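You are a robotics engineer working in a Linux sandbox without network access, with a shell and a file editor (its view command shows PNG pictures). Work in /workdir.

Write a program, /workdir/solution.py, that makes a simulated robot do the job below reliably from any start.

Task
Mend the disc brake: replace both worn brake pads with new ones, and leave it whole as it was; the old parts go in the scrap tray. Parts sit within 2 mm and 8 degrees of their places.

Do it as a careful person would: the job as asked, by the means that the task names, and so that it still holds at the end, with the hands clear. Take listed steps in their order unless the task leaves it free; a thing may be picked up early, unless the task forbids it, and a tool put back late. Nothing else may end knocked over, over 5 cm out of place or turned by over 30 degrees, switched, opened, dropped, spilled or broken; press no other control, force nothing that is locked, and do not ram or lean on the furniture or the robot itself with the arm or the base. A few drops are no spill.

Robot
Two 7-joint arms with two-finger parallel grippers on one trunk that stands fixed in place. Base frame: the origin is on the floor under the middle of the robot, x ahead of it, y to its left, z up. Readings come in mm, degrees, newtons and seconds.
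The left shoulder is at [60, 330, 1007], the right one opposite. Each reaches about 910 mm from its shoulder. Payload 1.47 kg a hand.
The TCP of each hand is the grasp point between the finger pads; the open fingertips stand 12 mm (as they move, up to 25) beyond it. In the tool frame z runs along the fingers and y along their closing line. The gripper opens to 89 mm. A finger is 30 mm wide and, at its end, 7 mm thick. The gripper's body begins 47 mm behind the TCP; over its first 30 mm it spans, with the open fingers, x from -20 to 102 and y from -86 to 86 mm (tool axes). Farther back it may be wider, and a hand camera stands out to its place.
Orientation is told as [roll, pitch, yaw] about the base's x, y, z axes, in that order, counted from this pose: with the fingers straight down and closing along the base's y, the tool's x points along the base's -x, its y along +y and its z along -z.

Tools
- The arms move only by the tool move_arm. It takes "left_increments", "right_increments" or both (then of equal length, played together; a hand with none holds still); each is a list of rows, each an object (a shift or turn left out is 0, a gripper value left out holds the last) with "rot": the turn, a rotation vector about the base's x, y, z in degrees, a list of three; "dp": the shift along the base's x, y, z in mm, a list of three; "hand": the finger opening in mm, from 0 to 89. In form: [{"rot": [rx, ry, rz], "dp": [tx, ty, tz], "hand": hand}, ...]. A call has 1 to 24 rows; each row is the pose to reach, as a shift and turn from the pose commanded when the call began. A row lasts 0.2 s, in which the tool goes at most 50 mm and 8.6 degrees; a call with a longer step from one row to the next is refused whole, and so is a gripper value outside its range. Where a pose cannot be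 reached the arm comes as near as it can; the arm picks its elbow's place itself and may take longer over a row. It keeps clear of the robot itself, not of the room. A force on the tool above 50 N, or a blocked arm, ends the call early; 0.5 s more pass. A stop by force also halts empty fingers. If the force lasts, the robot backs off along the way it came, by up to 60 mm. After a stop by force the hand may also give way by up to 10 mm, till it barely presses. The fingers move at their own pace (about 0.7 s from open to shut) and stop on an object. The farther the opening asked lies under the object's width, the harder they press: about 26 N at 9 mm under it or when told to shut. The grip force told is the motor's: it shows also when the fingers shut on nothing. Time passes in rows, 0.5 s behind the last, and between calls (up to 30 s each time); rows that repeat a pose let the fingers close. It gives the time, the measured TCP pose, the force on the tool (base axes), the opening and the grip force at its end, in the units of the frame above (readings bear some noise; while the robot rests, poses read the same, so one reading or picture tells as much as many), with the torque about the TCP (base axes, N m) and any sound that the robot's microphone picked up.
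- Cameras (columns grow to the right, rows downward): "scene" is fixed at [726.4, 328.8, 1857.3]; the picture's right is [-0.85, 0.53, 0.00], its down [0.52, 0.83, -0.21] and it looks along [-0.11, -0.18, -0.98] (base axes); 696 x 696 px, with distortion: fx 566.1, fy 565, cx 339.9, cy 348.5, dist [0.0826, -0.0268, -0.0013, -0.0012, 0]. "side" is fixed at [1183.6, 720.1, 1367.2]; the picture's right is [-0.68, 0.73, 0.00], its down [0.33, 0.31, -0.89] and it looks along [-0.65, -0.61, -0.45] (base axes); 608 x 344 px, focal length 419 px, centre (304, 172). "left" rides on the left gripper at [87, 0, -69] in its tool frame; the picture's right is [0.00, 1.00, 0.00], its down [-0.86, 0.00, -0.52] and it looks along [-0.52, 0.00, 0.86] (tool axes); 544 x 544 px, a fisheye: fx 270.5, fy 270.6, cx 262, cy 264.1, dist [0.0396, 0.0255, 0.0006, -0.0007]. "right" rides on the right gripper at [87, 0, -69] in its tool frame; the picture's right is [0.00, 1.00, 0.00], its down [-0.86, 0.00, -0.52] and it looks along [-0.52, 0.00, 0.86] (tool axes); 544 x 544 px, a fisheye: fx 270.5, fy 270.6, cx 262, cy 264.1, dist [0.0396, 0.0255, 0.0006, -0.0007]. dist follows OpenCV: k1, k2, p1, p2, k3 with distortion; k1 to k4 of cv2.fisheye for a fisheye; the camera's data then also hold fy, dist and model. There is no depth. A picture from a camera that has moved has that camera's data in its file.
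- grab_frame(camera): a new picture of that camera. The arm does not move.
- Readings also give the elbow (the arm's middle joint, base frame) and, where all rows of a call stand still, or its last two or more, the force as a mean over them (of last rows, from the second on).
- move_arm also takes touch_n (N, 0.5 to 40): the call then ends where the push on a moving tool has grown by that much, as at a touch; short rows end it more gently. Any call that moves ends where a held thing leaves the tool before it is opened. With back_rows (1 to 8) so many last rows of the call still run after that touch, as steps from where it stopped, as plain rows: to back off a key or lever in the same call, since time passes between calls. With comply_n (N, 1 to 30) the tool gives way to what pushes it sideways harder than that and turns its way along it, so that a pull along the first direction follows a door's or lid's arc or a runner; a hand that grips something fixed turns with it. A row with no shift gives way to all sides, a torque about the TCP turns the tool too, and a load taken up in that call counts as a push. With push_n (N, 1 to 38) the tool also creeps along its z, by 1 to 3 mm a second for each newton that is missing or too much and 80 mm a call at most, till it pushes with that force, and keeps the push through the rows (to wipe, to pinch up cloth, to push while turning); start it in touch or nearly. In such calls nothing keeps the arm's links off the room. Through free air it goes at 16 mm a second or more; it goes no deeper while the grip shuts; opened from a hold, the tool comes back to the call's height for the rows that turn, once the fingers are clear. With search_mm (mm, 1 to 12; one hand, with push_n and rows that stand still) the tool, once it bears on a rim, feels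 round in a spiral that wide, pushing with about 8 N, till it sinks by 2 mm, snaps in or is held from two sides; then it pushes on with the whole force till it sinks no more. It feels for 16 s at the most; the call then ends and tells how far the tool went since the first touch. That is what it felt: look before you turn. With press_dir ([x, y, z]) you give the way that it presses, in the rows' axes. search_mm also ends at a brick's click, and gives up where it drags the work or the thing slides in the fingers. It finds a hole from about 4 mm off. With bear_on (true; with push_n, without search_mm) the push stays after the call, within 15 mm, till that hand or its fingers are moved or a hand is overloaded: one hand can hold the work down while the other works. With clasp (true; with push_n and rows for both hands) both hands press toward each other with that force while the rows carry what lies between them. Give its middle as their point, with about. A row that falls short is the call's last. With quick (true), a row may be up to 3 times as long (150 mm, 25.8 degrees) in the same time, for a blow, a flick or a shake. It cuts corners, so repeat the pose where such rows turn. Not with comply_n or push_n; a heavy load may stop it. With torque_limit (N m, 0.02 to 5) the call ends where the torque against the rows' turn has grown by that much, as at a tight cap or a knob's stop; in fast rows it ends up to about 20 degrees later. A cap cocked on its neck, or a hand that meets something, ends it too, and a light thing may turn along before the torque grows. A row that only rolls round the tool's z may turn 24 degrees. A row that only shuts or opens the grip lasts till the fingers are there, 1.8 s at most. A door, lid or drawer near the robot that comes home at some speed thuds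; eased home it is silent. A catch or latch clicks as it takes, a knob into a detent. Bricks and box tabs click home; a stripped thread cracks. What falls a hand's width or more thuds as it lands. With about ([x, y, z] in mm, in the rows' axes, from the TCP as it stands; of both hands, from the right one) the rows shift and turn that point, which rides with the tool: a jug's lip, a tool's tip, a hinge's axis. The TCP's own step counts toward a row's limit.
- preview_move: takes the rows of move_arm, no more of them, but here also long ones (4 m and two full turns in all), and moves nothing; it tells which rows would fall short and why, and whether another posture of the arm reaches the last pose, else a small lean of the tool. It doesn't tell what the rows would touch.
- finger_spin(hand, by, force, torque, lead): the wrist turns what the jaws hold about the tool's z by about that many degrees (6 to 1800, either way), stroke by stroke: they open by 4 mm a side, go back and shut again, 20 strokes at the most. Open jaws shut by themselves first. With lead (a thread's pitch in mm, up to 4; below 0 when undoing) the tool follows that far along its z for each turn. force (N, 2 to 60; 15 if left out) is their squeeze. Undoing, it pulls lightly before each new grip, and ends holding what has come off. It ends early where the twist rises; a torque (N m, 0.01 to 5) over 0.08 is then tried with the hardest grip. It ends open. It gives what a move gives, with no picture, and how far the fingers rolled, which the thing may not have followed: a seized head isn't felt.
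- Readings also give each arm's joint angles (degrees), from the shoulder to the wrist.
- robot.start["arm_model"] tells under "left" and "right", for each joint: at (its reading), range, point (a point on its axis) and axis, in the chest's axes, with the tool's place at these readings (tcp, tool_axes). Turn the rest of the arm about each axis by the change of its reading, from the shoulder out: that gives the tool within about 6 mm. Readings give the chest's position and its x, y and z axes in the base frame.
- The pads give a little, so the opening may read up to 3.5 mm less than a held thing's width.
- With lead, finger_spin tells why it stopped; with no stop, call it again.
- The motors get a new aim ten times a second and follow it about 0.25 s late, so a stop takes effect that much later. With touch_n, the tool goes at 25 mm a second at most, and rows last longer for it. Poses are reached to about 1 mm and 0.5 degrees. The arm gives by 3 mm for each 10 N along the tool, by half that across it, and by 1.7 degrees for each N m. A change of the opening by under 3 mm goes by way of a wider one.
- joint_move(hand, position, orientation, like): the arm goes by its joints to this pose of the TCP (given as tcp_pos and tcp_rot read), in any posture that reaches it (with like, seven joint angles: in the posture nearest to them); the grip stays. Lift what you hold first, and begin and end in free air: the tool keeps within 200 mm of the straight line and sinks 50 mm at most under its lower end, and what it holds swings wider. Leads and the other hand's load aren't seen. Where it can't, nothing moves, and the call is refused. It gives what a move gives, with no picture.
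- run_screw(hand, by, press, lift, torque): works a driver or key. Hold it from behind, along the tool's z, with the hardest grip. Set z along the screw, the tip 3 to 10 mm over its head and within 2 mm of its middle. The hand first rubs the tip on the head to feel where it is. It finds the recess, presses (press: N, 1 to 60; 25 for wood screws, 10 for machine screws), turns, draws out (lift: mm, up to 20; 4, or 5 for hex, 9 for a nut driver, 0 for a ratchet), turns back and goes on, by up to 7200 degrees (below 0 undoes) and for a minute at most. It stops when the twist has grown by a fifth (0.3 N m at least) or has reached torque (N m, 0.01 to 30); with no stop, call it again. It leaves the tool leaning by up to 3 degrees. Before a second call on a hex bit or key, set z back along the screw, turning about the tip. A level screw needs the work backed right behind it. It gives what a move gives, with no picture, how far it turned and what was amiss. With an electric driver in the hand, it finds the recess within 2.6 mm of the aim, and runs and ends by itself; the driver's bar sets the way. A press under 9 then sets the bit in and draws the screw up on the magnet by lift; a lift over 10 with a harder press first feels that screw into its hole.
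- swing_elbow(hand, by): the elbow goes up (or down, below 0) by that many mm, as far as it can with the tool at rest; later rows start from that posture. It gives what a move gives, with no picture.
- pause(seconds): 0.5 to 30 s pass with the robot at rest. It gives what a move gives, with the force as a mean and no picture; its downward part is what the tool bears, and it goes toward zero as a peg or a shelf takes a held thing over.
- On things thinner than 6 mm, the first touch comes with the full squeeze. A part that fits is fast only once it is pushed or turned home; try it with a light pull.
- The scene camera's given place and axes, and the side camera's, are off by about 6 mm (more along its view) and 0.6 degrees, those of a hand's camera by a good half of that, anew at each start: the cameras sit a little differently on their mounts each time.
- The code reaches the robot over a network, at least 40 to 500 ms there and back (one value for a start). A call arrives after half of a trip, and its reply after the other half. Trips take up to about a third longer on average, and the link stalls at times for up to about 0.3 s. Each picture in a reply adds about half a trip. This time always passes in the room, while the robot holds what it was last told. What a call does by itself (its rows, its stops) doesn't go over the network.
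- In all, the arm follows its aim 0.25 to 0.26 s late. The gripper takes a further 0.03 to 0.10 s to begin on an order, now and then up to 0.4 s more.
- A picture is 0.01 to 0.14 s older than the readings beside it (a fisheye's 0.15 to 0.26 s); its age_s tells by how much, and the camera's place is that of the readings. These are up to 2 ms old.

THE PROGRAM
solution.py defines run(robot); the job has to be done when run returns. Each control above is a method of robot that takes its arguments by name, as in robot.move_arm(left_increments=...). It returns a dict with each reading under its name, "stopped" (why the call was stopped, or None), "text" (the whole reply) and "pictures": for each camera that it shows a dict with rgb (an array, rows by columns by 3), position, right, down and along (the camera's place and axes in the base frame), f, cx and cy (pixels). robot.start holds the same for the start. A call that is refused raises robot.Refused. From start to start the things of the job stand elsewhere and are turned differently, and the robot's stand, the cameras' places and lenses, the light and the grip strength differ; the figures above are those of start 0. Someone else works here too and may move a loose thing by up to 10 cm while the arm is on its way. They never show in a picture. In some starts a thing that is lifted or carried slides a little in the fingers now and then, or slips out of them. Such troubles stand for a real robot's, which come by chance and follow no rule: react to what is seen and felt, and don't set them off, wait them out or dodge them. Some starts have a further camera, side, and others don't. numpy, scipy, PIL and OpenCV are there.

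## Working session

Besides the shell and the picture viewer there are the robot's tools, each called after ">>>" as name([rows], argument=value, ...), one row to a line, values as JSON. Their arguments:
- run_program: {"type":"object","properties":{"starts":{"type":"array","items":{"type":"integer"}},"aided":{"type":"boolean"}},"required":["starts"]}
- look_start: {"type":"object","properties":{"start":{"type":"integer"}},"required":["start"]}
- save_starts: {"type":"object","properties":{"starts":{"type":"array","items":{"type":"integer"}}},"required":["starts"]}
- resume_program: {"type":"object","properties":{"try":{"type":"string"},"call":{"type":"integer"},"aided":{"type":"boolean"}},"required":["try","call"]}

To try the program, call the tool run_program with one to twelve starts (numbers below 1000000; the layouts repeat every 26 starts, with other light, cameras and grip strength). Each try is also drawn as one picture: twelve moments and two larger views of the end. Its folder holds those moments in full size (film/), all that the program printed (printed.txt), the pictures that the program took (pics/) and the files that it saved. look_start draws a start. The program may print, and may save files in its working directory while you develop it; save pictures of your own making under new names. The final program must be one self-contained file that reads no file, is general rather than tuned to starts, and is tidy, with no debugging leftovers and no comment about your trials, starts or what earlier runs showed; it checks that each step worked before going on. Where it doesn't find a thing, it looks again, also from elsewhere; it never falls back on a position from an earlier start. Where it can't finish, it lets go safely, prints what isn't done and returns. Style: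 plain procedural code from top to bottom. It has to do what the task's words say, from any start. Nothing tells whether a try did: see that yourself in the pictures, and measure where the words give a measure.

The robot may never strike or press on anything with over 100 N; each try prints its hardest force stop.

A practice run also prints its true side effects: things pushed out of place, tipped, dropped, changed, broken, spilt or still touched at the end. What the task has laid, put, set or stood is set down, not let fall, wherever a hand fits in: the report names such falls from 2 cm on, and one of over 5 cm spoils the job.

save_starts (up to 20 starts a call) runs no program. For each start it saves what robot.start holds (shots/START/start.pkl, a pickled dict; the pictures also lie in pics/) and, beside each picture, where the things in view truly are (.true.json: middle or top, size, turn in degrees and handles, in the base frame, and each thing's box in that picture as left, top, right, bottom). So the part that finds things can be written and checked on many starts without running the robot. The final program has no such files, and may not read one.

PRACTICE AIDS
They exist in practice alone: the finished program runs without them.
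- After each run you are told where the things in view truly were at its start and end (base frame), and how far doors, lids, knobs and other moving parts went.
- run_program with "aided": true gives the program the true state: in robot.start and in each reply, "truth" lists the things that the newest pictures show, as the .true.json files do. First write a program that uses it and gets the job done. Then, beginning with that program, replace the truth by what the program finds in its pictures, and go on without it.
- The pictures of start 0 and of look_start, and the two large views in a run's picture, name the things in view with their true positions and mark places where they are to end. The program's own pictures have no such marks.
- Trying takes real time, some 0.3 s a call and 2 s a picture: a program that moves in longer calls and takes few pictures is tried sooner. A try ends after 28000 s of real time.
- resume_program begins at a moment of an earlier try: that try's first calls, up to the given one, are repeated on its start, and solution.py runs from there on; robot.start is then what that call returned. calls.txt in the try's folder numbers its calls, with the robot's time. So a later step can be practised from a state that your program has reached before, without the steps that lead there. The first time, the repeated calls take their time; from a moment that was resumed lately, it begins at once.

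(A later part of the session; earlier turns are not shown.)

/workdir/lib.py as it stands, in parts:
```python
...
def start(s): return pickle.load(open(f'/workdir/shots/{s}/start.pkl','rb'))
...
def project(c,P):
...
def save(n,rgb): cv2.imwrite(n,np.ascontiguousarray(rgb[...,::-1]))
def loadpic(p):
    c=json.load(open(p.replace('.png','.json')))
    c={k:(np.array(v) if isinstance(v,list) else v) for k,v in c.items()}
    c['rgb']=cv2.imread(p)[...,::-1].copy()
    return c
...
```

>>> run_program(starts=[0], aided=true)

```text
start 0: the program ran to its end; ended at 33 s after 32 calls; force stops 0; side effects: none; picture: runs/003_start0/film.png
truly, at the start (base frame, mm): pad spacer middle [550.0, 10.0, 920.0], turned -90.0 degrees; new brake pad middle [560.0, -63.0, 835.0], turned 117.0 degrees; new brake pad middle [593.0, 40.0, 833.0], turned 117.0 degrees; pad pin middle [544.0, 10.0, 915.0], turned -90.0 degrees; worn brake pad middle [560.0, 10.0, 911.0], turned -90.0 degrees; worn brake pad middle [540.0, 10.0, 911.0], turned 90.0 degrees; scrap top [427.0, 24.0, 824.0], turned 36.0 degrees; scrap tray middle [427.0, 24.0, 835.0], turned 36.0 degrees; leaflet middle [548.0, 409.0, 953.0], turned -94.0 degrees; spray bottle trigger middle [780.0, -169.0, 1000.0], turned to -0.0 degrees (shut 0.0, open 20.0); spray bottle middle [770.0, -140.0, 932.0], turned 110.0 degrees
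truly, at the end (base frame, mm): pad spacer middle [550.0, 10.0, 920.0], turned -90.0 degrees; new brake pad middle [560.0, -63.0, 835.0], turned 117.0 degrees; new brake pad middle [593.0, 40.0, 833.0], turned 117.0 degrees; pad pin middle [544.0, 10.0, 915.0], turned -90.0 degrees; worn brake pad middle [560.0, 10.0, 911.0], turned -90.0 degrees; worn brake pad middle [540.0, 10.0, 911.0], turned 90.0 degrees; scrap top [427.0, 24.0, 824.0], turned 36.0 degrees; scrap tray middle [427.0, 24.0, 835.0], turned 36.0 degrees; spray bottle trigger middle [780.0, -169.0, 1000.0], turned to -0.0 degrees (shut 0.0, open 20.0); spray bottle middle [770.0, -140.0, 932.0], turned 110.0 degrees; leaflet middle [548.0, 409.0, 953.0], turned -94.0 degrees
truly, parts that move: spray bottle trigger turns from 0 (shut) to 20 (open) degrees: -0 at the start, -0 to -0 on the way, -0 at the end; sliding jaw slides from 0 (shut) to 125 (open) mm: 0 at the start, 0 to 0 on the way, 0 at the end
448.8, 1270.7]
right_tcp_pos: [372.4, -121.3, 1117.2]
right_tcp_rot: [0.0, 0.0, 0.0]
right_contact_force: [-0.6, 0.5, -0.2]
right_wrist_torque: [0.02, -0.03, 0.03]
right_gripper_width: 88.6
right_gripper_force: 0.0
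right_joint angles: [56.5, -20.2, -18.0, 111.3, -6.1, 88.0, -140.2]
right_elbow: [44.6, -383.7, 1298.7]
left joints allow a turn about the tool's z of: [90.0, -360.0]
chest position: [0.3, -0.3, 1007.1]
chest axes: [[1.0, 0.0, -0.0001], [0.0, 1.0, 0.0002], [0.0001, -0.0002, 1.0]]
right goto [ 540   10 1050] err [ 2.3 -0.9  1.5] 0.1 [49.8, 24.8, -20.5, 71.8, 8.5, 85.0, -149.7] [] 3.3
taken ['stopped', 'text', 'taken', 'truth', 'pictures']
right goto [560  10 975] err [-1.  -0.8 -1.8] 0.1 [50.4, 27.9, -21.7, 80.4, 10.4, 73.8, -151.9] [] 4.7
right goto [600  10 975] err [-0.8 -0.4 -1.8] 0.1 [45.3, 36.3, -20.5, 67.3, 12.2, 78.5, -154.0] [] 5.9
right goto [635  10 965] err [-0.1  1.2  0. ] 0.4 [40.5, 45.2, -19.1, 53.6, 13.5, 82.7, -155.0] [] 7.7
right goto [ 635   10 1000] err [1.3 2.1 4. ] 0.2 [37.1, 50.2, -17.7, 37.9, 13.6, 93.4, -153.7] [] 9.0
right goto [ 550   10 1000] err [-2.2 -0.7 -1.9] 0.4 [-1.6, 32.6, 51.4, 79.4, -25.3, 79.7, -175.1] [] 11.6
right goto [555  15 970] err [ 1.5 -0.7  1.9] 0.2 [-0.1, 35.5, 50.0, 79.4, -27.2, 77.5, -174.8] [] 13.2
right goto [550  20 970] err [ 2.3 -3.4 -1.1] 24.3 [-7.7, 81.6, 113.3, 76.0, -87.2, 114.7, -175.2] [] 15.6
right goto [550  60 970] err [  2.3 -43.3  -1.2] 24.3 [-7.7, 81.6, 113.3, 76.0, -87.2, 114.7, -175.2] [] 16.6
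right goto [ 550   20 1000] err [  2.3  -3.3 -31.1] 24.3 [-7.7, 81.6, 113.3, 76.0, -87.2, 114.7, -175.2] [] 17.7
right goto [ 500 -130  950] err [ 1.6  0.8 -0.8] 0.4 [-36.8, 91.1, 118.8, 108.8, -81.4, 117.1, -106.4] [] 20.3
right goto [ 500 -120  880] err [-1.3 -0.2  1.3] 0.5 [-38.6, 96.9, 112.1, 113.6, -87.1, 113.0, -105.9] [] 21.7
right goto [ 560 -120  880] err [ 0.9  0.9 -0.1] 0.3 [-33.3, 94.5, 111.0, 100.7, -90.7, 111.5, -113.3] [] 22.9
right goto [ 620 -100  900] err [-1.8  0.3 -1.2] 0.4 [-23.7, 89.8, 110.9, 83.5, -92.6, 110.6, -120.9] [] 24.4
right goto [ 500 -120  900] err [ 1.1 -2.5  0.2] 0.3 [-37.7, 95.4, 114.2, 112.1, -85.8, 114.6, -105.7] [] 26.6
right goto [ 470 -110  890] err [ 6.3 -2.5  2.2] 16.4 [-36.5, 100.5, 116.1, 116.5, -87.9, 117.8, -175.5] [] 29.4
right goto [560 -80 890] err [-83.5 -32.6   2.2] 16.5 [-36.5, 100.4, 116.0, 116.5, -87.9, 117.8, -175.4] [] 30.5
right goto [ 500 -120 1050] err [ 0.   0.  -0.7] 0.2 [-29.5, 80.3, 125.9, 94.9, -74.7, 124.0, -106.5] [] 33.4
```

```bash
cd /workdir; ls runs/003_start0 runs/003_start0/*; head -30 runs/003_start0/printed.txt; cat runs/003_start0/calls.txt | cut -c1-200 | head -10; python3 -c "
from lib import *
fs=sorted(glob.glob('runs/003_start0/pics/*right.png'))
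print(fs)
ims=[loadpic(f)['rgb'] for f in fs[-12:]]
while len(ims)<12: ims.append(ims[0]*0)
save('v/a.png',np.vstack([np.hstack(ims[i*4:i*4+4]) for i in range(3)]))
"
```

```text
runs/003_start0/calls.txt
runs/003_start0/film.png
runs/003_start0/printed.txt
runs/003_start0/solution.py

runs/003_start0:
calls.txt
film
film.png
pics
printed.txt
solution.py

runs/003_start0/film:
00_0s.png
01_6s.png
02_6s.png
03_12s.png
04_12s.png
05_17s.png
06_17s.png
07_22s.png
08_22s.png
09_30s.png
10_30s.png
11_33s.png

runs/003_start0/pics:
000_left.json
000_left.png
000_right.json
000_right.png
000_scene.json
000_scene.png
000_side.json
000_side.png
003_right.json
003_right.png
005_right.json
005_right.png
008_right.json
008_right.png
010_right.json
010_right.png
015_right.json
015_right.png
017_right.json
017_right.png
020_right.json
020_right.png
023_right.json
023_right.png
025_right.json
025_right.png
028_right.json
028_right.png
030_right.json
030_right.png
034_right.json
034_right.png
036_right.json
036_right.png
['Refused', 'start']
left goto [ 300  300 1250] err [0.6 0.6 1.1] 0.2 [51.4, -36.9, -20.4, 96.5, -13.5, 117.7, -151.7] [] 1.6
t: 1.6
left_tcp_pos: [300.6, 300.6, 1251.1]
left_tcp_rot: [-0.2, -0.1, 0.0]
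left_contact_force: [0.1, -0.3, 0.2]
left_wrist_torque: [0.03, 0.01, 0.01]
left_gripper_width: 88.9
left_gripper_force: 0.0
left_joint angles: [51.4, -36.9, -20.4, 96.5, -13.5, 117.7, -151.7]
left_elbow: [-11.3, 448.8, 1270.7]
right_tcp_pos: [372.4, -121.3, 1117.2]
right_tcp_rot: [0.0, 0.0, 0.0]
right_contact_force: [-0.6, 0.5, -0.2]
right_wrist_torque: [0.02, -0.03, 0.03]
right_gripper_width: 88.6
right_gripper_force: 0.0
right_joint angles: [56.5, -20.2, -18.0, 111.3, -6.1, 88.0, -140.2]
right_elbow: [44.6, -383.7, 1298.7]
left joints allow a turn about the tool's z of: [90.0, -360.0]
chest position: [0.3, -0.3, 1007.1]
chest axes: [[1.0, 0.0, -0.0001], [0.0, 1.0, 0.0002], [0.0001, -0.0002, 1.0]]
right goto [ 540   10 1050] err [ 2.3 -0.9  1.5] 0.1 [49.8, 24.8, -20.5, 71.8, 8.5, 85.0, -149.7] [] 3.3
taken ['stopped', 'text', 'taken', 'truth', 'pictures']
right goto [560  10 975] err [-1.  -0.8 -1.8] 0.1 [50.4, 27.9, -21.7, 80.4, 10.4, 73.8, -151.9] [] 4.7
right goto [600  10 975] err [-0.8 -0.4 -1.8] 0.1 [45.3, 36.3, -20.5, 67.3, 12.2, 78.5, -154.0] [] 5.9
right goto [635  10 965] err [-0.1  1.2  0. ] 0.4 [40.5, 45.2, -19.1, 53.6, 13.5, 82.7, -155.0] [] 7.7
right goto [ 635   10 1000] err [1.3 2.1 4. ] 0.2 [37.1, 50.2, -17.7, 37.9, 13.6, 93.4, -153.7] [] 9.0
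right goto [ 550   10 1000] err [-2.2 -0.7 -1.9] 0.4 [-1.6, 32.6, 51.4, 79.4, -25.3, 79.7, -175.1] [] 11.6
right goto [555  15 970] err [ 1.5 -0.7  1.9] 0.2 [-0.1, 35.5, 50.0, 79.4, -27.2, 77.5, -174.8] [] 13.2
1 1.6 s move_arm
2 3.3 s move_arm
3 3.4 s grab_frame
4 4.7 s move_arm
5 4.8 s grab_frame
6 5.9 s move_arm
7 6.0 s grab_frame
8 7.7 s move_arm
9 7.8 s grab_frame
10 9.0 s move_arm
['runs/003_start0/pics/000_right.png', 'runs/003_start0/pics/003_right.png', 'runs/003_start0/pics/005_right.png', 'runs/003_start0/pics/008_right.png', 'runs/003_start0/pics/010_right.png', 'runs/003_start0/pics/015_right.png', 'runs/003_start0/pics/017_right.png', 'runs/003_start0/pics/020_right.png', 'runs/003_start0/pics/023_right.png', 'runs/003_start0/pics/025_right.png', 'runs/003_start0/pics/028_right.png', 'runs/003_start0/pics/030_right.png', 'runs/003_start0/pics/034_right.png', 'runs/003_start0/pics/036_right.png']
```

View /workdir/v/a.png

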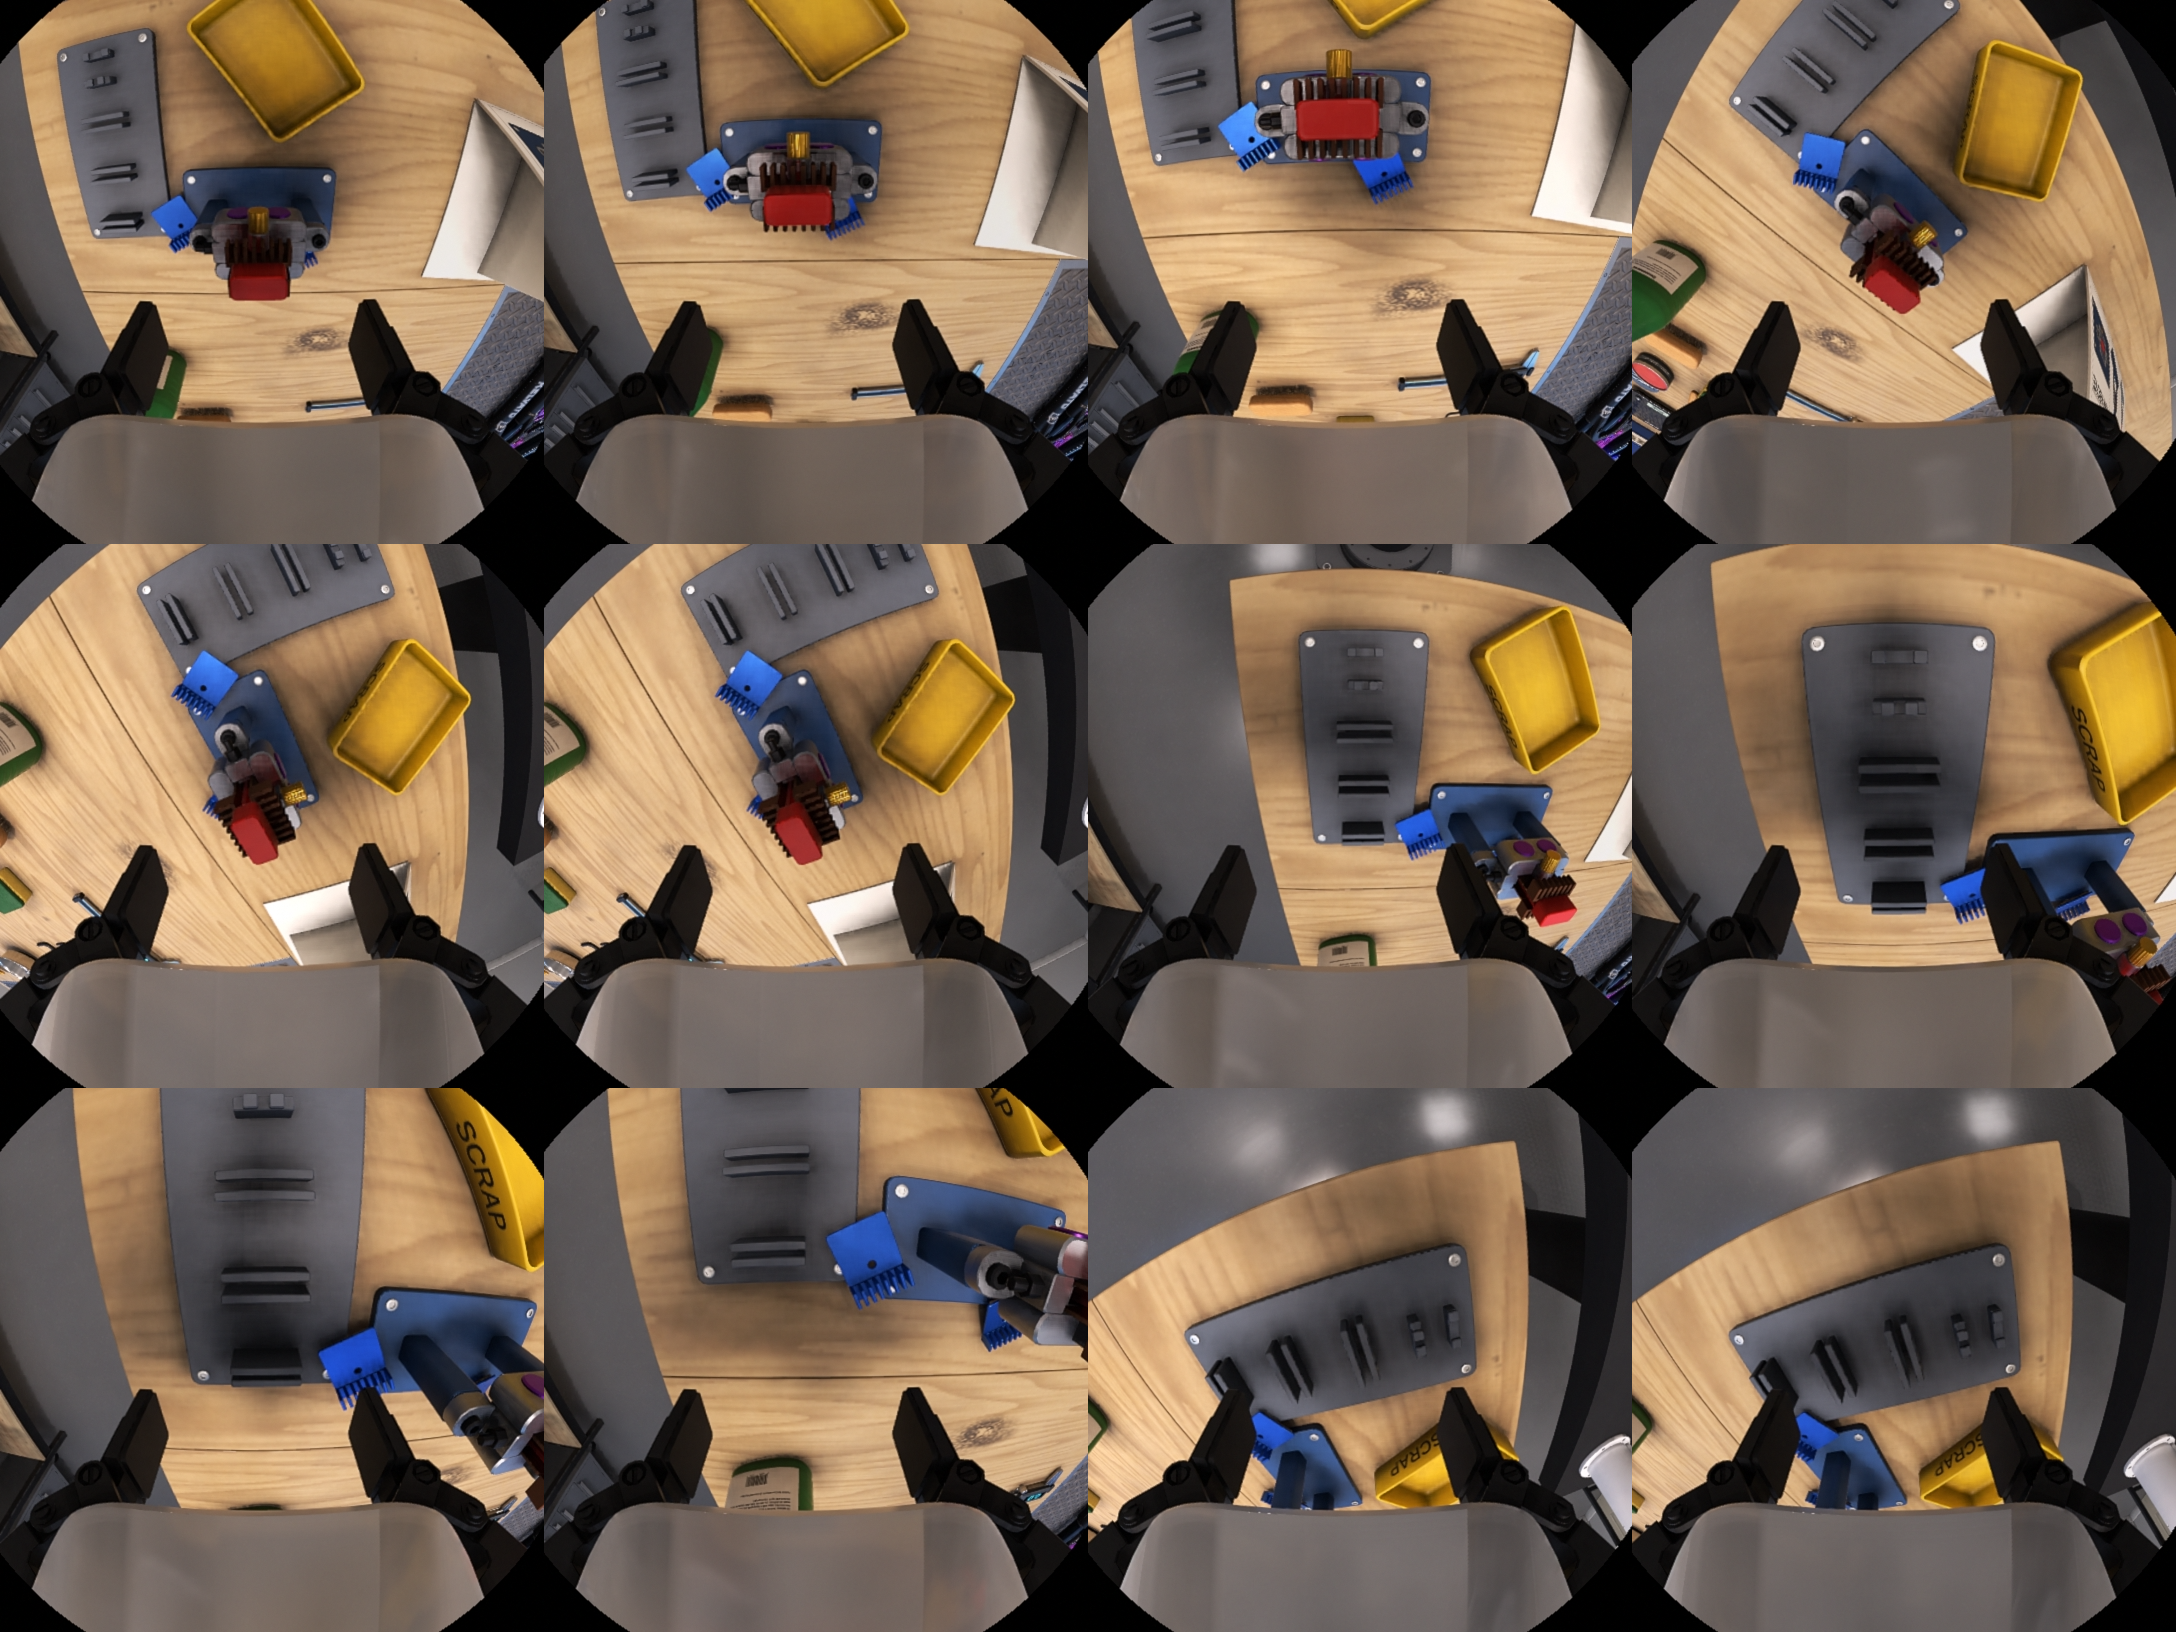

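View /workdir/runs/003_start0/film.png

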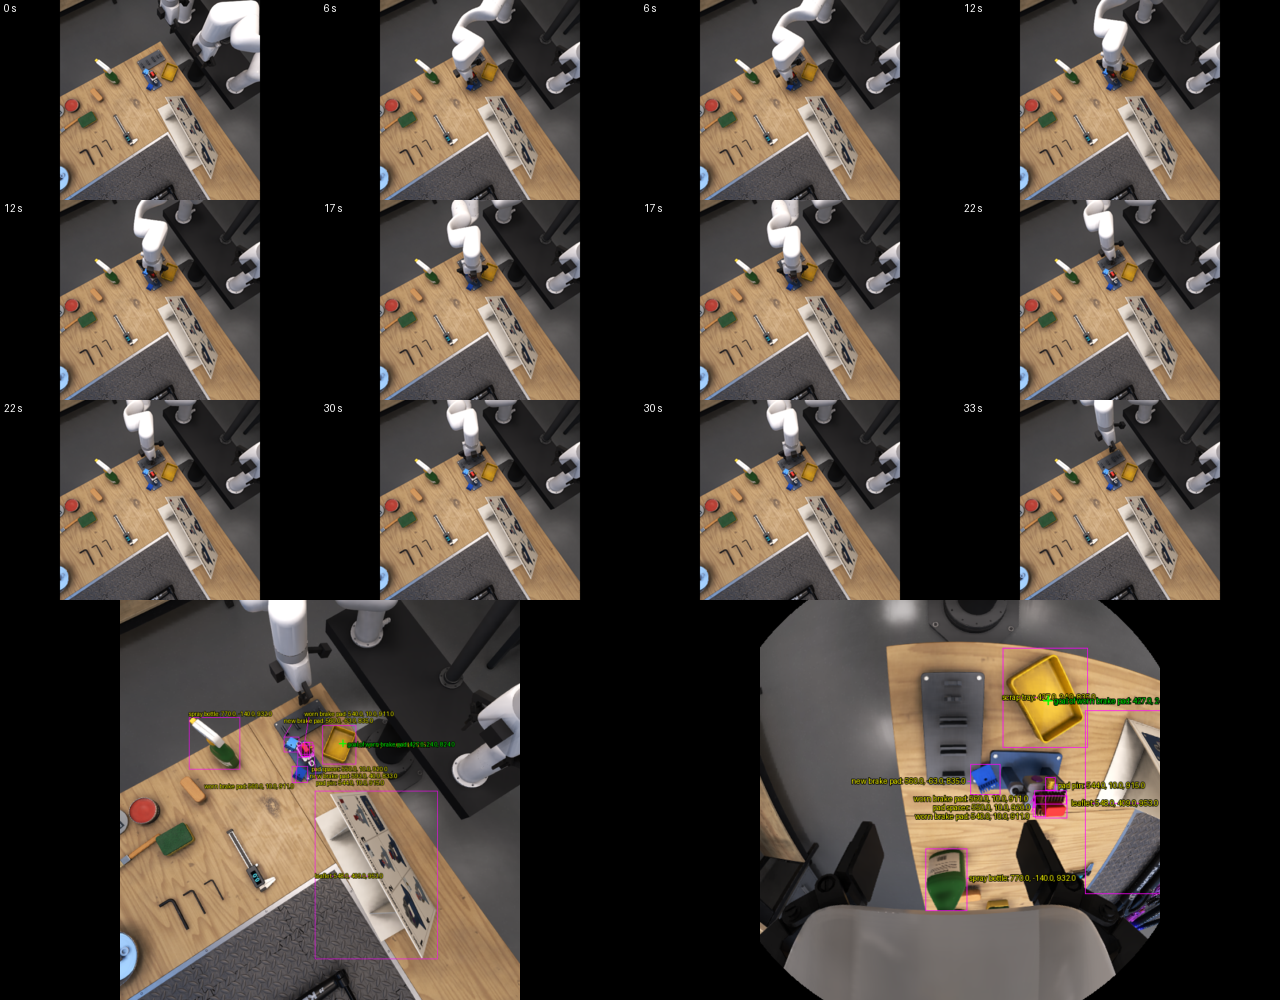

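```bash
cd /workdir; cat >> lib.py <<'E'
def crop(c,P,half=80,scale=6,gamma=1.0):
    u,v=project(c,P)[0]
    M=np.array([[scale,0,(half-u)*scale],[0,scale,(half-v)*scale]],float)
    im=cv2.warpAffine(c['rgb'],M,(int(2*half*scale),)*2,flags=cv2.INTER_CUBIC)
    if gamma!=1: im=(255*(im/255.)**gamma).astype(np.uint8)
    return im
def grid(ims,n):
    ims=list(ims)
    while len(ims)%n: ims.append(ims[0]*0)
    return np.vstack([np.hstack(ims[i:i+n]) for i in range(0,len(ims),n)])
E
python3 -c "
from lib import *
L=lambda n: loadpic(f'runs/003_start0/pics/{n:03d}_right.png')
c=[550,10,915]
save('v/a.png',grid([crop(L(n),c,75,4,0.65) for n in (5,8,10,15,17,23)],3))
"
```

```text
(no output)
```

View /workdir/v/a.png

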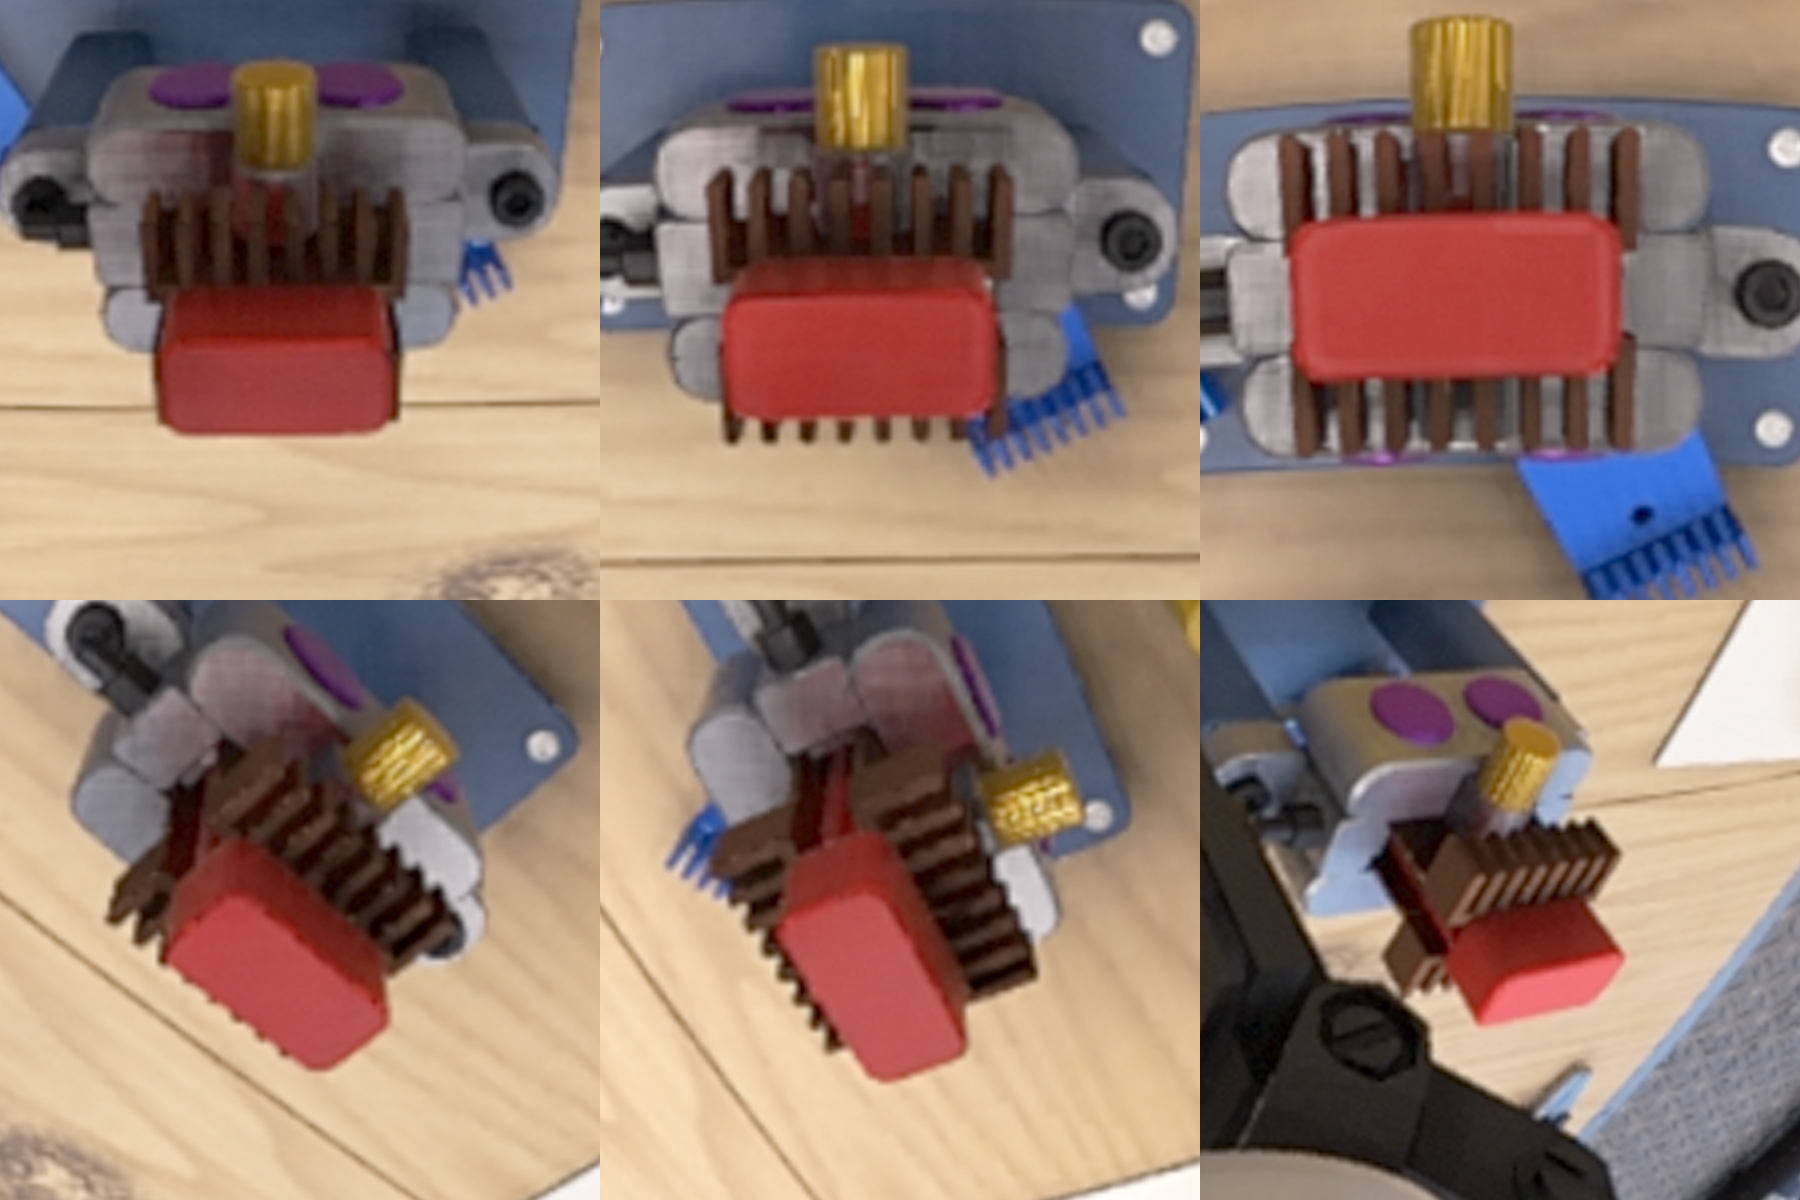

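```bash
cd /workdir; cat > kin.py <<'E'
import numpy as np
from scipy.spatial.transform import Rotation as Rot
def rotm(a,t):
    K=np.array([[0,-a[2],a[1]],[a[2],0,-a[0]],[-a[1],a[0],0]])
    return np.eye(3)+np.sin(t)*K+(1-np.cos(t))*K@K
def fk(m,q,chest=np.array([0,0,1007.])):
    R=np.eye(3);t=np.array(chest,float);P=[];A=[]
    for i in range(7):
        a=np.array(m['axis'][i]);a=a/np.linalg.norm(a);p=np.array(m['point'][i])
        P.append(R@p+t);A.append(R@a)
        Q=rotm(a,np.radians(q[i]-m['at'][i]))
        t=t+R@(p-Q@p);R=R@Q
    return R@np.array(m['tcp'])+t,R@np.array(m['tool_axes']).T,np.array(P),np.array(A)
E
python3 -c "
from lib import *; from kin import *; import re
np.set_printoptions(precision=2,suppress=True)
m=start(0)['arm_model']
for l in open('runs/003_start0/printed.txt'):
    g=re.match(r'(\w+) goto \[(.*?)\] err \[(.*?)\] \S+ (\[.*?\])',l)
    if g:
        p=np.array(g[2].split(),float)+np.array(g[3].split(),float);q=eval(g[4])
        f=fk(m[g[1]],q); print(p,f[0]-p)
for s in (0,1,2):
  m=start(s)['arm_model']
  for h in m:
    f=fk(m[h],np.zeros(7));print(f[0],f[2][[2,3,4,6]].ravel(),f[1].ravel())
print(f[3])
"
```

```text
[ 300.6  300.6 1251.1] [-0.05 -0.44  0.23]
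[ 542.3    9.1 1051.5] [-0.33  0.41 -0.51]
[559.    9.2 973.2] [-0.29 -0.14 -0.25]
[599.2   9.6 973.2] [-0.28  0.8  -0.54]
[634.9  11.2 965. ] [-0.54  0.74  0.07]
[ 636.3   12.1 1004. ] [ 0.27 -0.19 -0.69]
[547.8   9.3 998.1] [-0.28  0.17  0.48]
[556.5  14.3 971.9] [-0.26  0.23  0.19]
[552.3  16.6 968.9] [-0.43  0.27  0.3 ]
[552.3  16.7 968.8] [-0.43  0.17  0.4 ]
[552.3  16.7 968.9] [-0.43  0.17  0.3 ]
[ 501.6 -129.2  949.2] [-0.05 -0.12  0.22]
[ 498.7 -120.2  881.3] [-0.15 -0.31  0.12]
[ 560.9 -119.1  879.9] [ 0.37 -0.27  0.48]
[618.2 -99.7 898.8] [ 0.21 -0.67  0.17]
[ 501.1 -122.5  900.2] [-0.09 -0.27  0.48]
[ 476.3 -112.5  892.2] [0.06 0.29 0.33]
[ 476.5 -112.6  892.2] [-0.17  0.25 -0.03]
[ 500.  -120.  1049.3] [-0.5  -0.31  0.04]
[ -40.85  329.98 1889.26] [  59.98  330.03 1299.99  112.5   330.03 1299.96   35.02  330.02 1642.44
  -40.95  329.99 1739.46] [-1. -0.  0.  0. -1. -0.  0. -0.  1.]
[ -41.09 -329.93 1889.28] [  59.98 -330.05 1299.99  112.44 -329.96 1299.96   34.92 -329.95 1642.49
  -41.07 -329.93 1739.48] [-1. -0. -0.  0. -1.  0. -0.  0.  1.]
[ -41.13  329.96 1889.23] [  59.98  329.98 1299.98  112.51  330.03 1299.98   34.92  329.97 1642.43
  -41.14  329.95 1739.43] [-1.  0.  0. -0. -1. -0.  0. -0.  1.]
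[ -41.06 -330.05 1889.31] [  59.98 -330.   1300.05  112.5  -329.94 1300.03   34.98 -329.94 1642.52
  -41.03 -330.06 1739.51] [-1.  0. -0. -0. -1. -0. -0. -0.  1.]
[ -40.99  329.96 1889.29] [  60.01  330.02 1300.05  112.48  330.04 1300.     34.91  329.99 1642.49
  -41.08  329.95 1739.49] [-1.  0.  0. -0. -1. -0.  0. -0.  1.]
[ -40.93 -330.02 1889.36] [  59.96 -330.05 1299.97  112.45 -330.03 1299.98   35.01 -330.   1642.55
  -40.93 -330.03 1739.56] [-1. -0.  0.  0. -1.  0.  0.  0.  1.]
[[ 0.  0.  1.]
 [ 0.  1.  0.]
 [ 0.  0.  1.]
 [ 0.  1.  0.]
 [-0. -0.  1.]
 [ 0.  1. -0.]
 [ 0.  0.  1.]]
```

```bash
cd /workdir; cat > base.py <<'E'
import numpy as np, time
from scipy.spatial.transform import Rotation as Rot
np.set_printoptions(precision=2,suppress=True,linewidth=200)
R0=np.diag([-1.,1,-1])
def rpy2R(r): return Rot.from_euler('xyz',r,degrees=True).as_matrix()@R0
def R2rpy(R): return Rot.from_matrix(R@R0.T).as_euler('xyz',degrees=True)
S={'cmd':{}}
def upd(r):
    S['r']=r; return r
def pose(h):
    r=S['r']; return np.array(r[h+'_tcp_pos'],float), rpy2R(r[h+'_tcp_rot'])
def init(robot):
    upd(robot.start if 'left_tcp_pos' in robot.start else robot.pause(seconds=0.5))
    for h in ('left','right'): S['cmd'][h]=pose(h)
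def goto(robot,h,p,R=None,hand=None,step=45,hold=1,quiet=False,**kw):
    p0,Ra=S['cmd'][h]
    if R is None: R=Ra
    if p is None: p=p0
    p=np.array(p,float)
    d=p-p0; rv=Rot.from_matrix(R@Ra.T).as_rotvec(degrees=True)
    n=int(max(1,np.ceil(np.linalg.norm(d)/step),np.ceil(np.linalg.norm(rv)/8)))
    seq=list(range(1,n+1))+[n]*hold
    done=0
    while seq:
        part,seq=seq[:24],seq[24:]
        rows=[]
        for i in part:
            row={'dp':list(map(float,d*(i-done)/n)),'rot':list(map(float,rv*(i-done)/n))}
            if hand is not None: row['hand']=hand
            rows.append(row)
        r=upd(robot.move_arm(**{h+'_increments':rows},**kw)); done=part[-1]
        if r['stopped']: print('stopped',r['stopped']); break
    q,Rq=pose(h)
    S['cmd'][h]=(q,Rq) if r['stopped'] else (p,R)
    if not quiet: print(h,'goto',np.round(p,1),'err',np.round(q-p,1),Rot.from_matrix(Rq@R.T).as_rotvec(degrees=True),r[h+'_joint angles'],'F',r[h+'_contact_force'],'T',r[h+'_wrist_torque'],'w',r[h+'_gripper_width'],r[h+'_gripper_force'],r['t'])
    for l in r['text'].split('\n'):
        if not (l.startswith('left_') or l.startswith('right_') or l.startswith('chest') or l.startswith('t:') or 'joints allow' in l): print('   TXT',l)
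    return r
def axes(z,y):
    z=np.array(z,float);z/=np.linalg.norm(z);y=np.array(y,float);y-=z*(y@z);y/=np.linalg.norm(y)
    return np.stack([np.cross(y,z),y,z],1)
def lookpose(target,dirv,dist,y):
    a=np.array(dirv,float);a/=np.linalg.norm(a)
    y=np.array(y,float);y-=a*(y@a);y/=np.linalg.norm(y)
    Cb=np.stack([y,np.cross(a,y),a],1)
    Ct=np.array([[0,1,0],[-0.856,0,-0.517],[-0.517,0,0.856]]).T
    u,_,vt=np.linalg.svd(Cb@Ct.T);R=u@vt
    return np.array(target)-a*dist-R@np.array([87,0,-69.]),R
def snap(robot,h):
    return robot.grab_frame(camera=h)['pictures'][h]
E
cat base.py > solution.py; cat >> solution.py <<'E'
def run(robot):
    init(robot)
    h='right'
    goto(robot,h,[400,-200,1100],rpy2R([0,0,0]))
    goto(robot,h,[600,-120,1000],rpy2R([0,0,0]))
    goto(robot,h,[600,-100,870],rpy2R([0,0,0]))
    for w in (89,70,50,35,20,10,0):
        goto(robot,h,None,hand=w,hold=4)
        snap(robot,h)
        goto(robot,h,[600,-100,850])
        r=goto(robot,h,[600,-100,825],step=1.2,touch_n=3)
        r=upd(robot.pause(seconds=0.5)); print('w',w,r['right_tcp_pos'],r['right_contact_force'],r['right_gripper_width'])
        goto(robot,h,[600,-100,870])
    goto(robot,h,[450,-100,1100],hand=45)
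    goto(robot,h,[450,-60,1100],hand=45)
    l='left'
    goto(robot,l,[400,200,1200])
    for d,y in (([0,-1,0],[1,0,0]),([0.5,-1,0],[1,0,0])):
        p,R=lookpose([430,-60,1180],d,260,y)
        print(robot.preview_move(left_increments=[{'dp':list(map(float,p-S['cmd'][l][0])),'rot':list(map(float,Rot.from_matrix(R@S['cmd'][l][1].T).as_rotvec(degrees=True)))}]))
        goto(robot,l,p,R); snap(robot,l)
    p,R=lookpose([430,-60,1180],[0,-1,0],260,[1,0,0]); goto(robot,l,p,R)
    for yaw in (-45,-90):
        goto(robot,h,None,rpy2R([0,0,yaw])); snap(robot,l)
    for w in (89,10):
        goto(robot,h,None,hand=w,hold=4); snap(robot,l)
E
```

```text
(no output)
```

>>> run_program(starts=[15], aided=true)

```text
start 15: the program ran to its end; ended at 74 s after 63 calls; force stops 5, the hardest at 67 N; side effects: spray tipped; spray was pushed out of place; brush was pushed out of place; picture: runs/004_start15/film.png
truly, at the start (base frame, mm): pad spacer middle [450.0, 10.0, 920.0], turned -90.0 degrees; new brake pad middle [434.0, 137.0, 827.0], turned -39.0 degrees; new brake pad middle [528.0, -110.0, 827.0], turned 26.0 degrees; pad pin middle [444.0, 10.0, 915.0], turned -90.0 degrees; worn brake pad middle [460.0, 10.0, 911.0], turned -90.0 degrees; worn brake pad middle [440.0, 10.0, 911.0], turned 90.0 degrees; scrap top [335.0, 145.0, 824.0], turned -90.0 degrees; scrap tray middle [335.0, 145.0, 835.0], turned -90.0 degrees; leaflet middle [423.0, 416.0, 953.0], turned -76.0 degrees; spray bottle trigger middle [680.0, -169.0, 1000.0], turned to -0.0 degrees (shut 0.0, open 20.0); spray bottle middle [670.0, -140.0, 932.0], turned 110.0 degrees
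truly, at the end (base frame, mm): pad spacer middle [450.0, 10.0, 920.0], turned -90.0 degrees; new brake pad middle [434.0, 137.0, 827.0], turned -39.0 degrees; new brake pad middle [528.0, -110.0, 827.0], turned 26.0 degrees; pad pin middle [444.0, 10.0, 915.0], turned -90.0 degrees; worn brake pad middle [460.0, 10.0, 911.0], turned -90.0 degrees; worn brake pad middle [440.0, 10.0, 911.0], turned 90.0 degrees; scrap top [335.0, 145.0, 824.0], turned -90.0 degrees; scrap tray middle [335.0, 145.0, 835.0], turned -90.0 degrees; spray bottle middle [809.0, -78.0, 856.0], turned 116.0 degrees; leaflet middle [467.0, 411.0, 953.0], turned -80.0 degrees
truly, parts that move: spray bottle trigger turns from 0 (shut) to 20 (open) degrees: -0 at the start, -0 to -0 on the way, -0 at the end; sliding jaw slides from 0 (shut) to 125 (open) mm: 0 at the start, 0 to 0 on the way, 0 at the end
, 137.0, 827.0], 'size': [34.0, 14.0, 42.0], 'yaw': -39.0, 'tilt': 95, 'foot_top_z': [818.0, 836.0]}, {'name': 'new brake pad', 'centre': [528.0, -110.0, 827.0], 'size': [34.0, 14.0, 42.0], 'yaw': 26.0, 'tilt': 95, 'foot_top_z': [818.0, 836.0]}, {'name': 'pad pin', 'centre': [444.0, 10.0, 915.0], 'size': [11.0, 11.0, 47.0], 'yaw': -90.0, 'tilt': 90, 'foot_top_z': [909.0, 921.0]}, {'name': 'worn brake pad', 'centre': [460.0, 10.0, 911.0], 'size': [34.0, 13.0, 42.0], 'yaw': -90.0, 'tilt': 0, 'foot_top_z': [890.0, 932.0]}, {'name': 'worn brake pad', 'centre': [440.0, 10.0, 911.0], 'size': [34.0, 13.0, 42.0], 'yaw': 90.0, 'tilt': 0, 'foot_top_z': [890.0, 932.0]}, {'name': 'scrap', 'top': [335.0, 145.0, 824.0], 'size': [104.0, 74.0], 'yaw': -90.0}, {'name': 'scrap tray', 'centre': [335.0, 145.0, 835.0], 'size': [110.0, 80.0, 30.0], 'yaw': -90.0, 'tilt': 0, 'foot_top_z': [820.0, 850.0]}, {'name':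 'spray bottle', 'centre': [809.0, -78.0, 856.0], 'size': [99.0, 52.0, 225.0], 'yaw': 116.0, 'tilt': 85, 'foot_top_z': [816.0, 895.0]}, {'name': 'leaflet', 'centre': [466.0, 412.0, 953.0], 'size': [420.0, 193.0, 265.0], 'yaw': -80.0, 'tilt': 0, 'foot_top_z': [820.0, 1085.0]}], 'pictures': {}}
left goto [ 360.3   79.5 1218.8] err [-1.7  6.5 -3. ] [1.24 3.7  4.77] [147.4, -102.6, -21.6, 135.0, -84.5, 101.8, -143.9] F [0.4, 0.1, 0.3] T [0.03, 0.02, 0.01] w 88.7 0.0 63.1
   TXT stops so far: 5, the hardest at 67 N
left goto [ 430.    96.  1218.8] err [-2.   6.4 -2.5] [2.55 2.9  4.88] [166.1, -111.3, -9.7, 114.0, -82.2, 114.5, -175.2] F [1.2, 0.6, -0.2] T [0.01, 0.01, -0.03] w 88.7 0.0 65.1
   TXT stops so far: 5, the hardest at 67 N
right goto [ 450.  -60. 1100.] err [-0.8 -0.7 -0.2] [ 0.07 -0.21  0.2 ] [53.8, -0.9, -18.9, 96.2, -0.4, 84.5, -100.2] F [-0.1, -0.8, -0.6] T [-0.01, 0.0, 0.0] w 45.2 0.1 67.3
   TXT stops so far: 5, the hardest at 67 N
right goto [ 450.  -60. 1100.] err [-0.2 -0.1 -0.2] [-0.2 -0.2 -0.1] [52.3, -0.5, -17.4, 95.7, -0.4, 84.8, -54.9] F [0.6, 0.2, 0.5] T [0.01, 0.02, 0.0] w 45.2 0.0 69.6
   TXT stops so far: 5, the hardest at 67 N
right goto [ 450.  -60. 1100.] err [-0.3 -0.1 -0.1] [-0.2 -0.2 -0.1] [52.3, -0.5, -17.4, 95.7, -0.4, 84.7, -55.0] F [-0.1, 0.6, 1.2] T [-0.03, -0.04, 0.01] w 88.5 0.1 71.8
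   TXT stops so far: 5, the hardest at 67 N
right goto [ 450.  -60. 1100.] err [-0.3 -0.1 -0.1] [-0.2 -0.2 -0.1] [52.3, -0.5, -17.4, 95.7, -0.4, 84.7, -55.0] F [0.2, 0.1, 0.0] T [0.0, 0.0, 0.01] w 10.0 0.0 74.2
   TXT stops so far: 5, the hardest at 67 N
```

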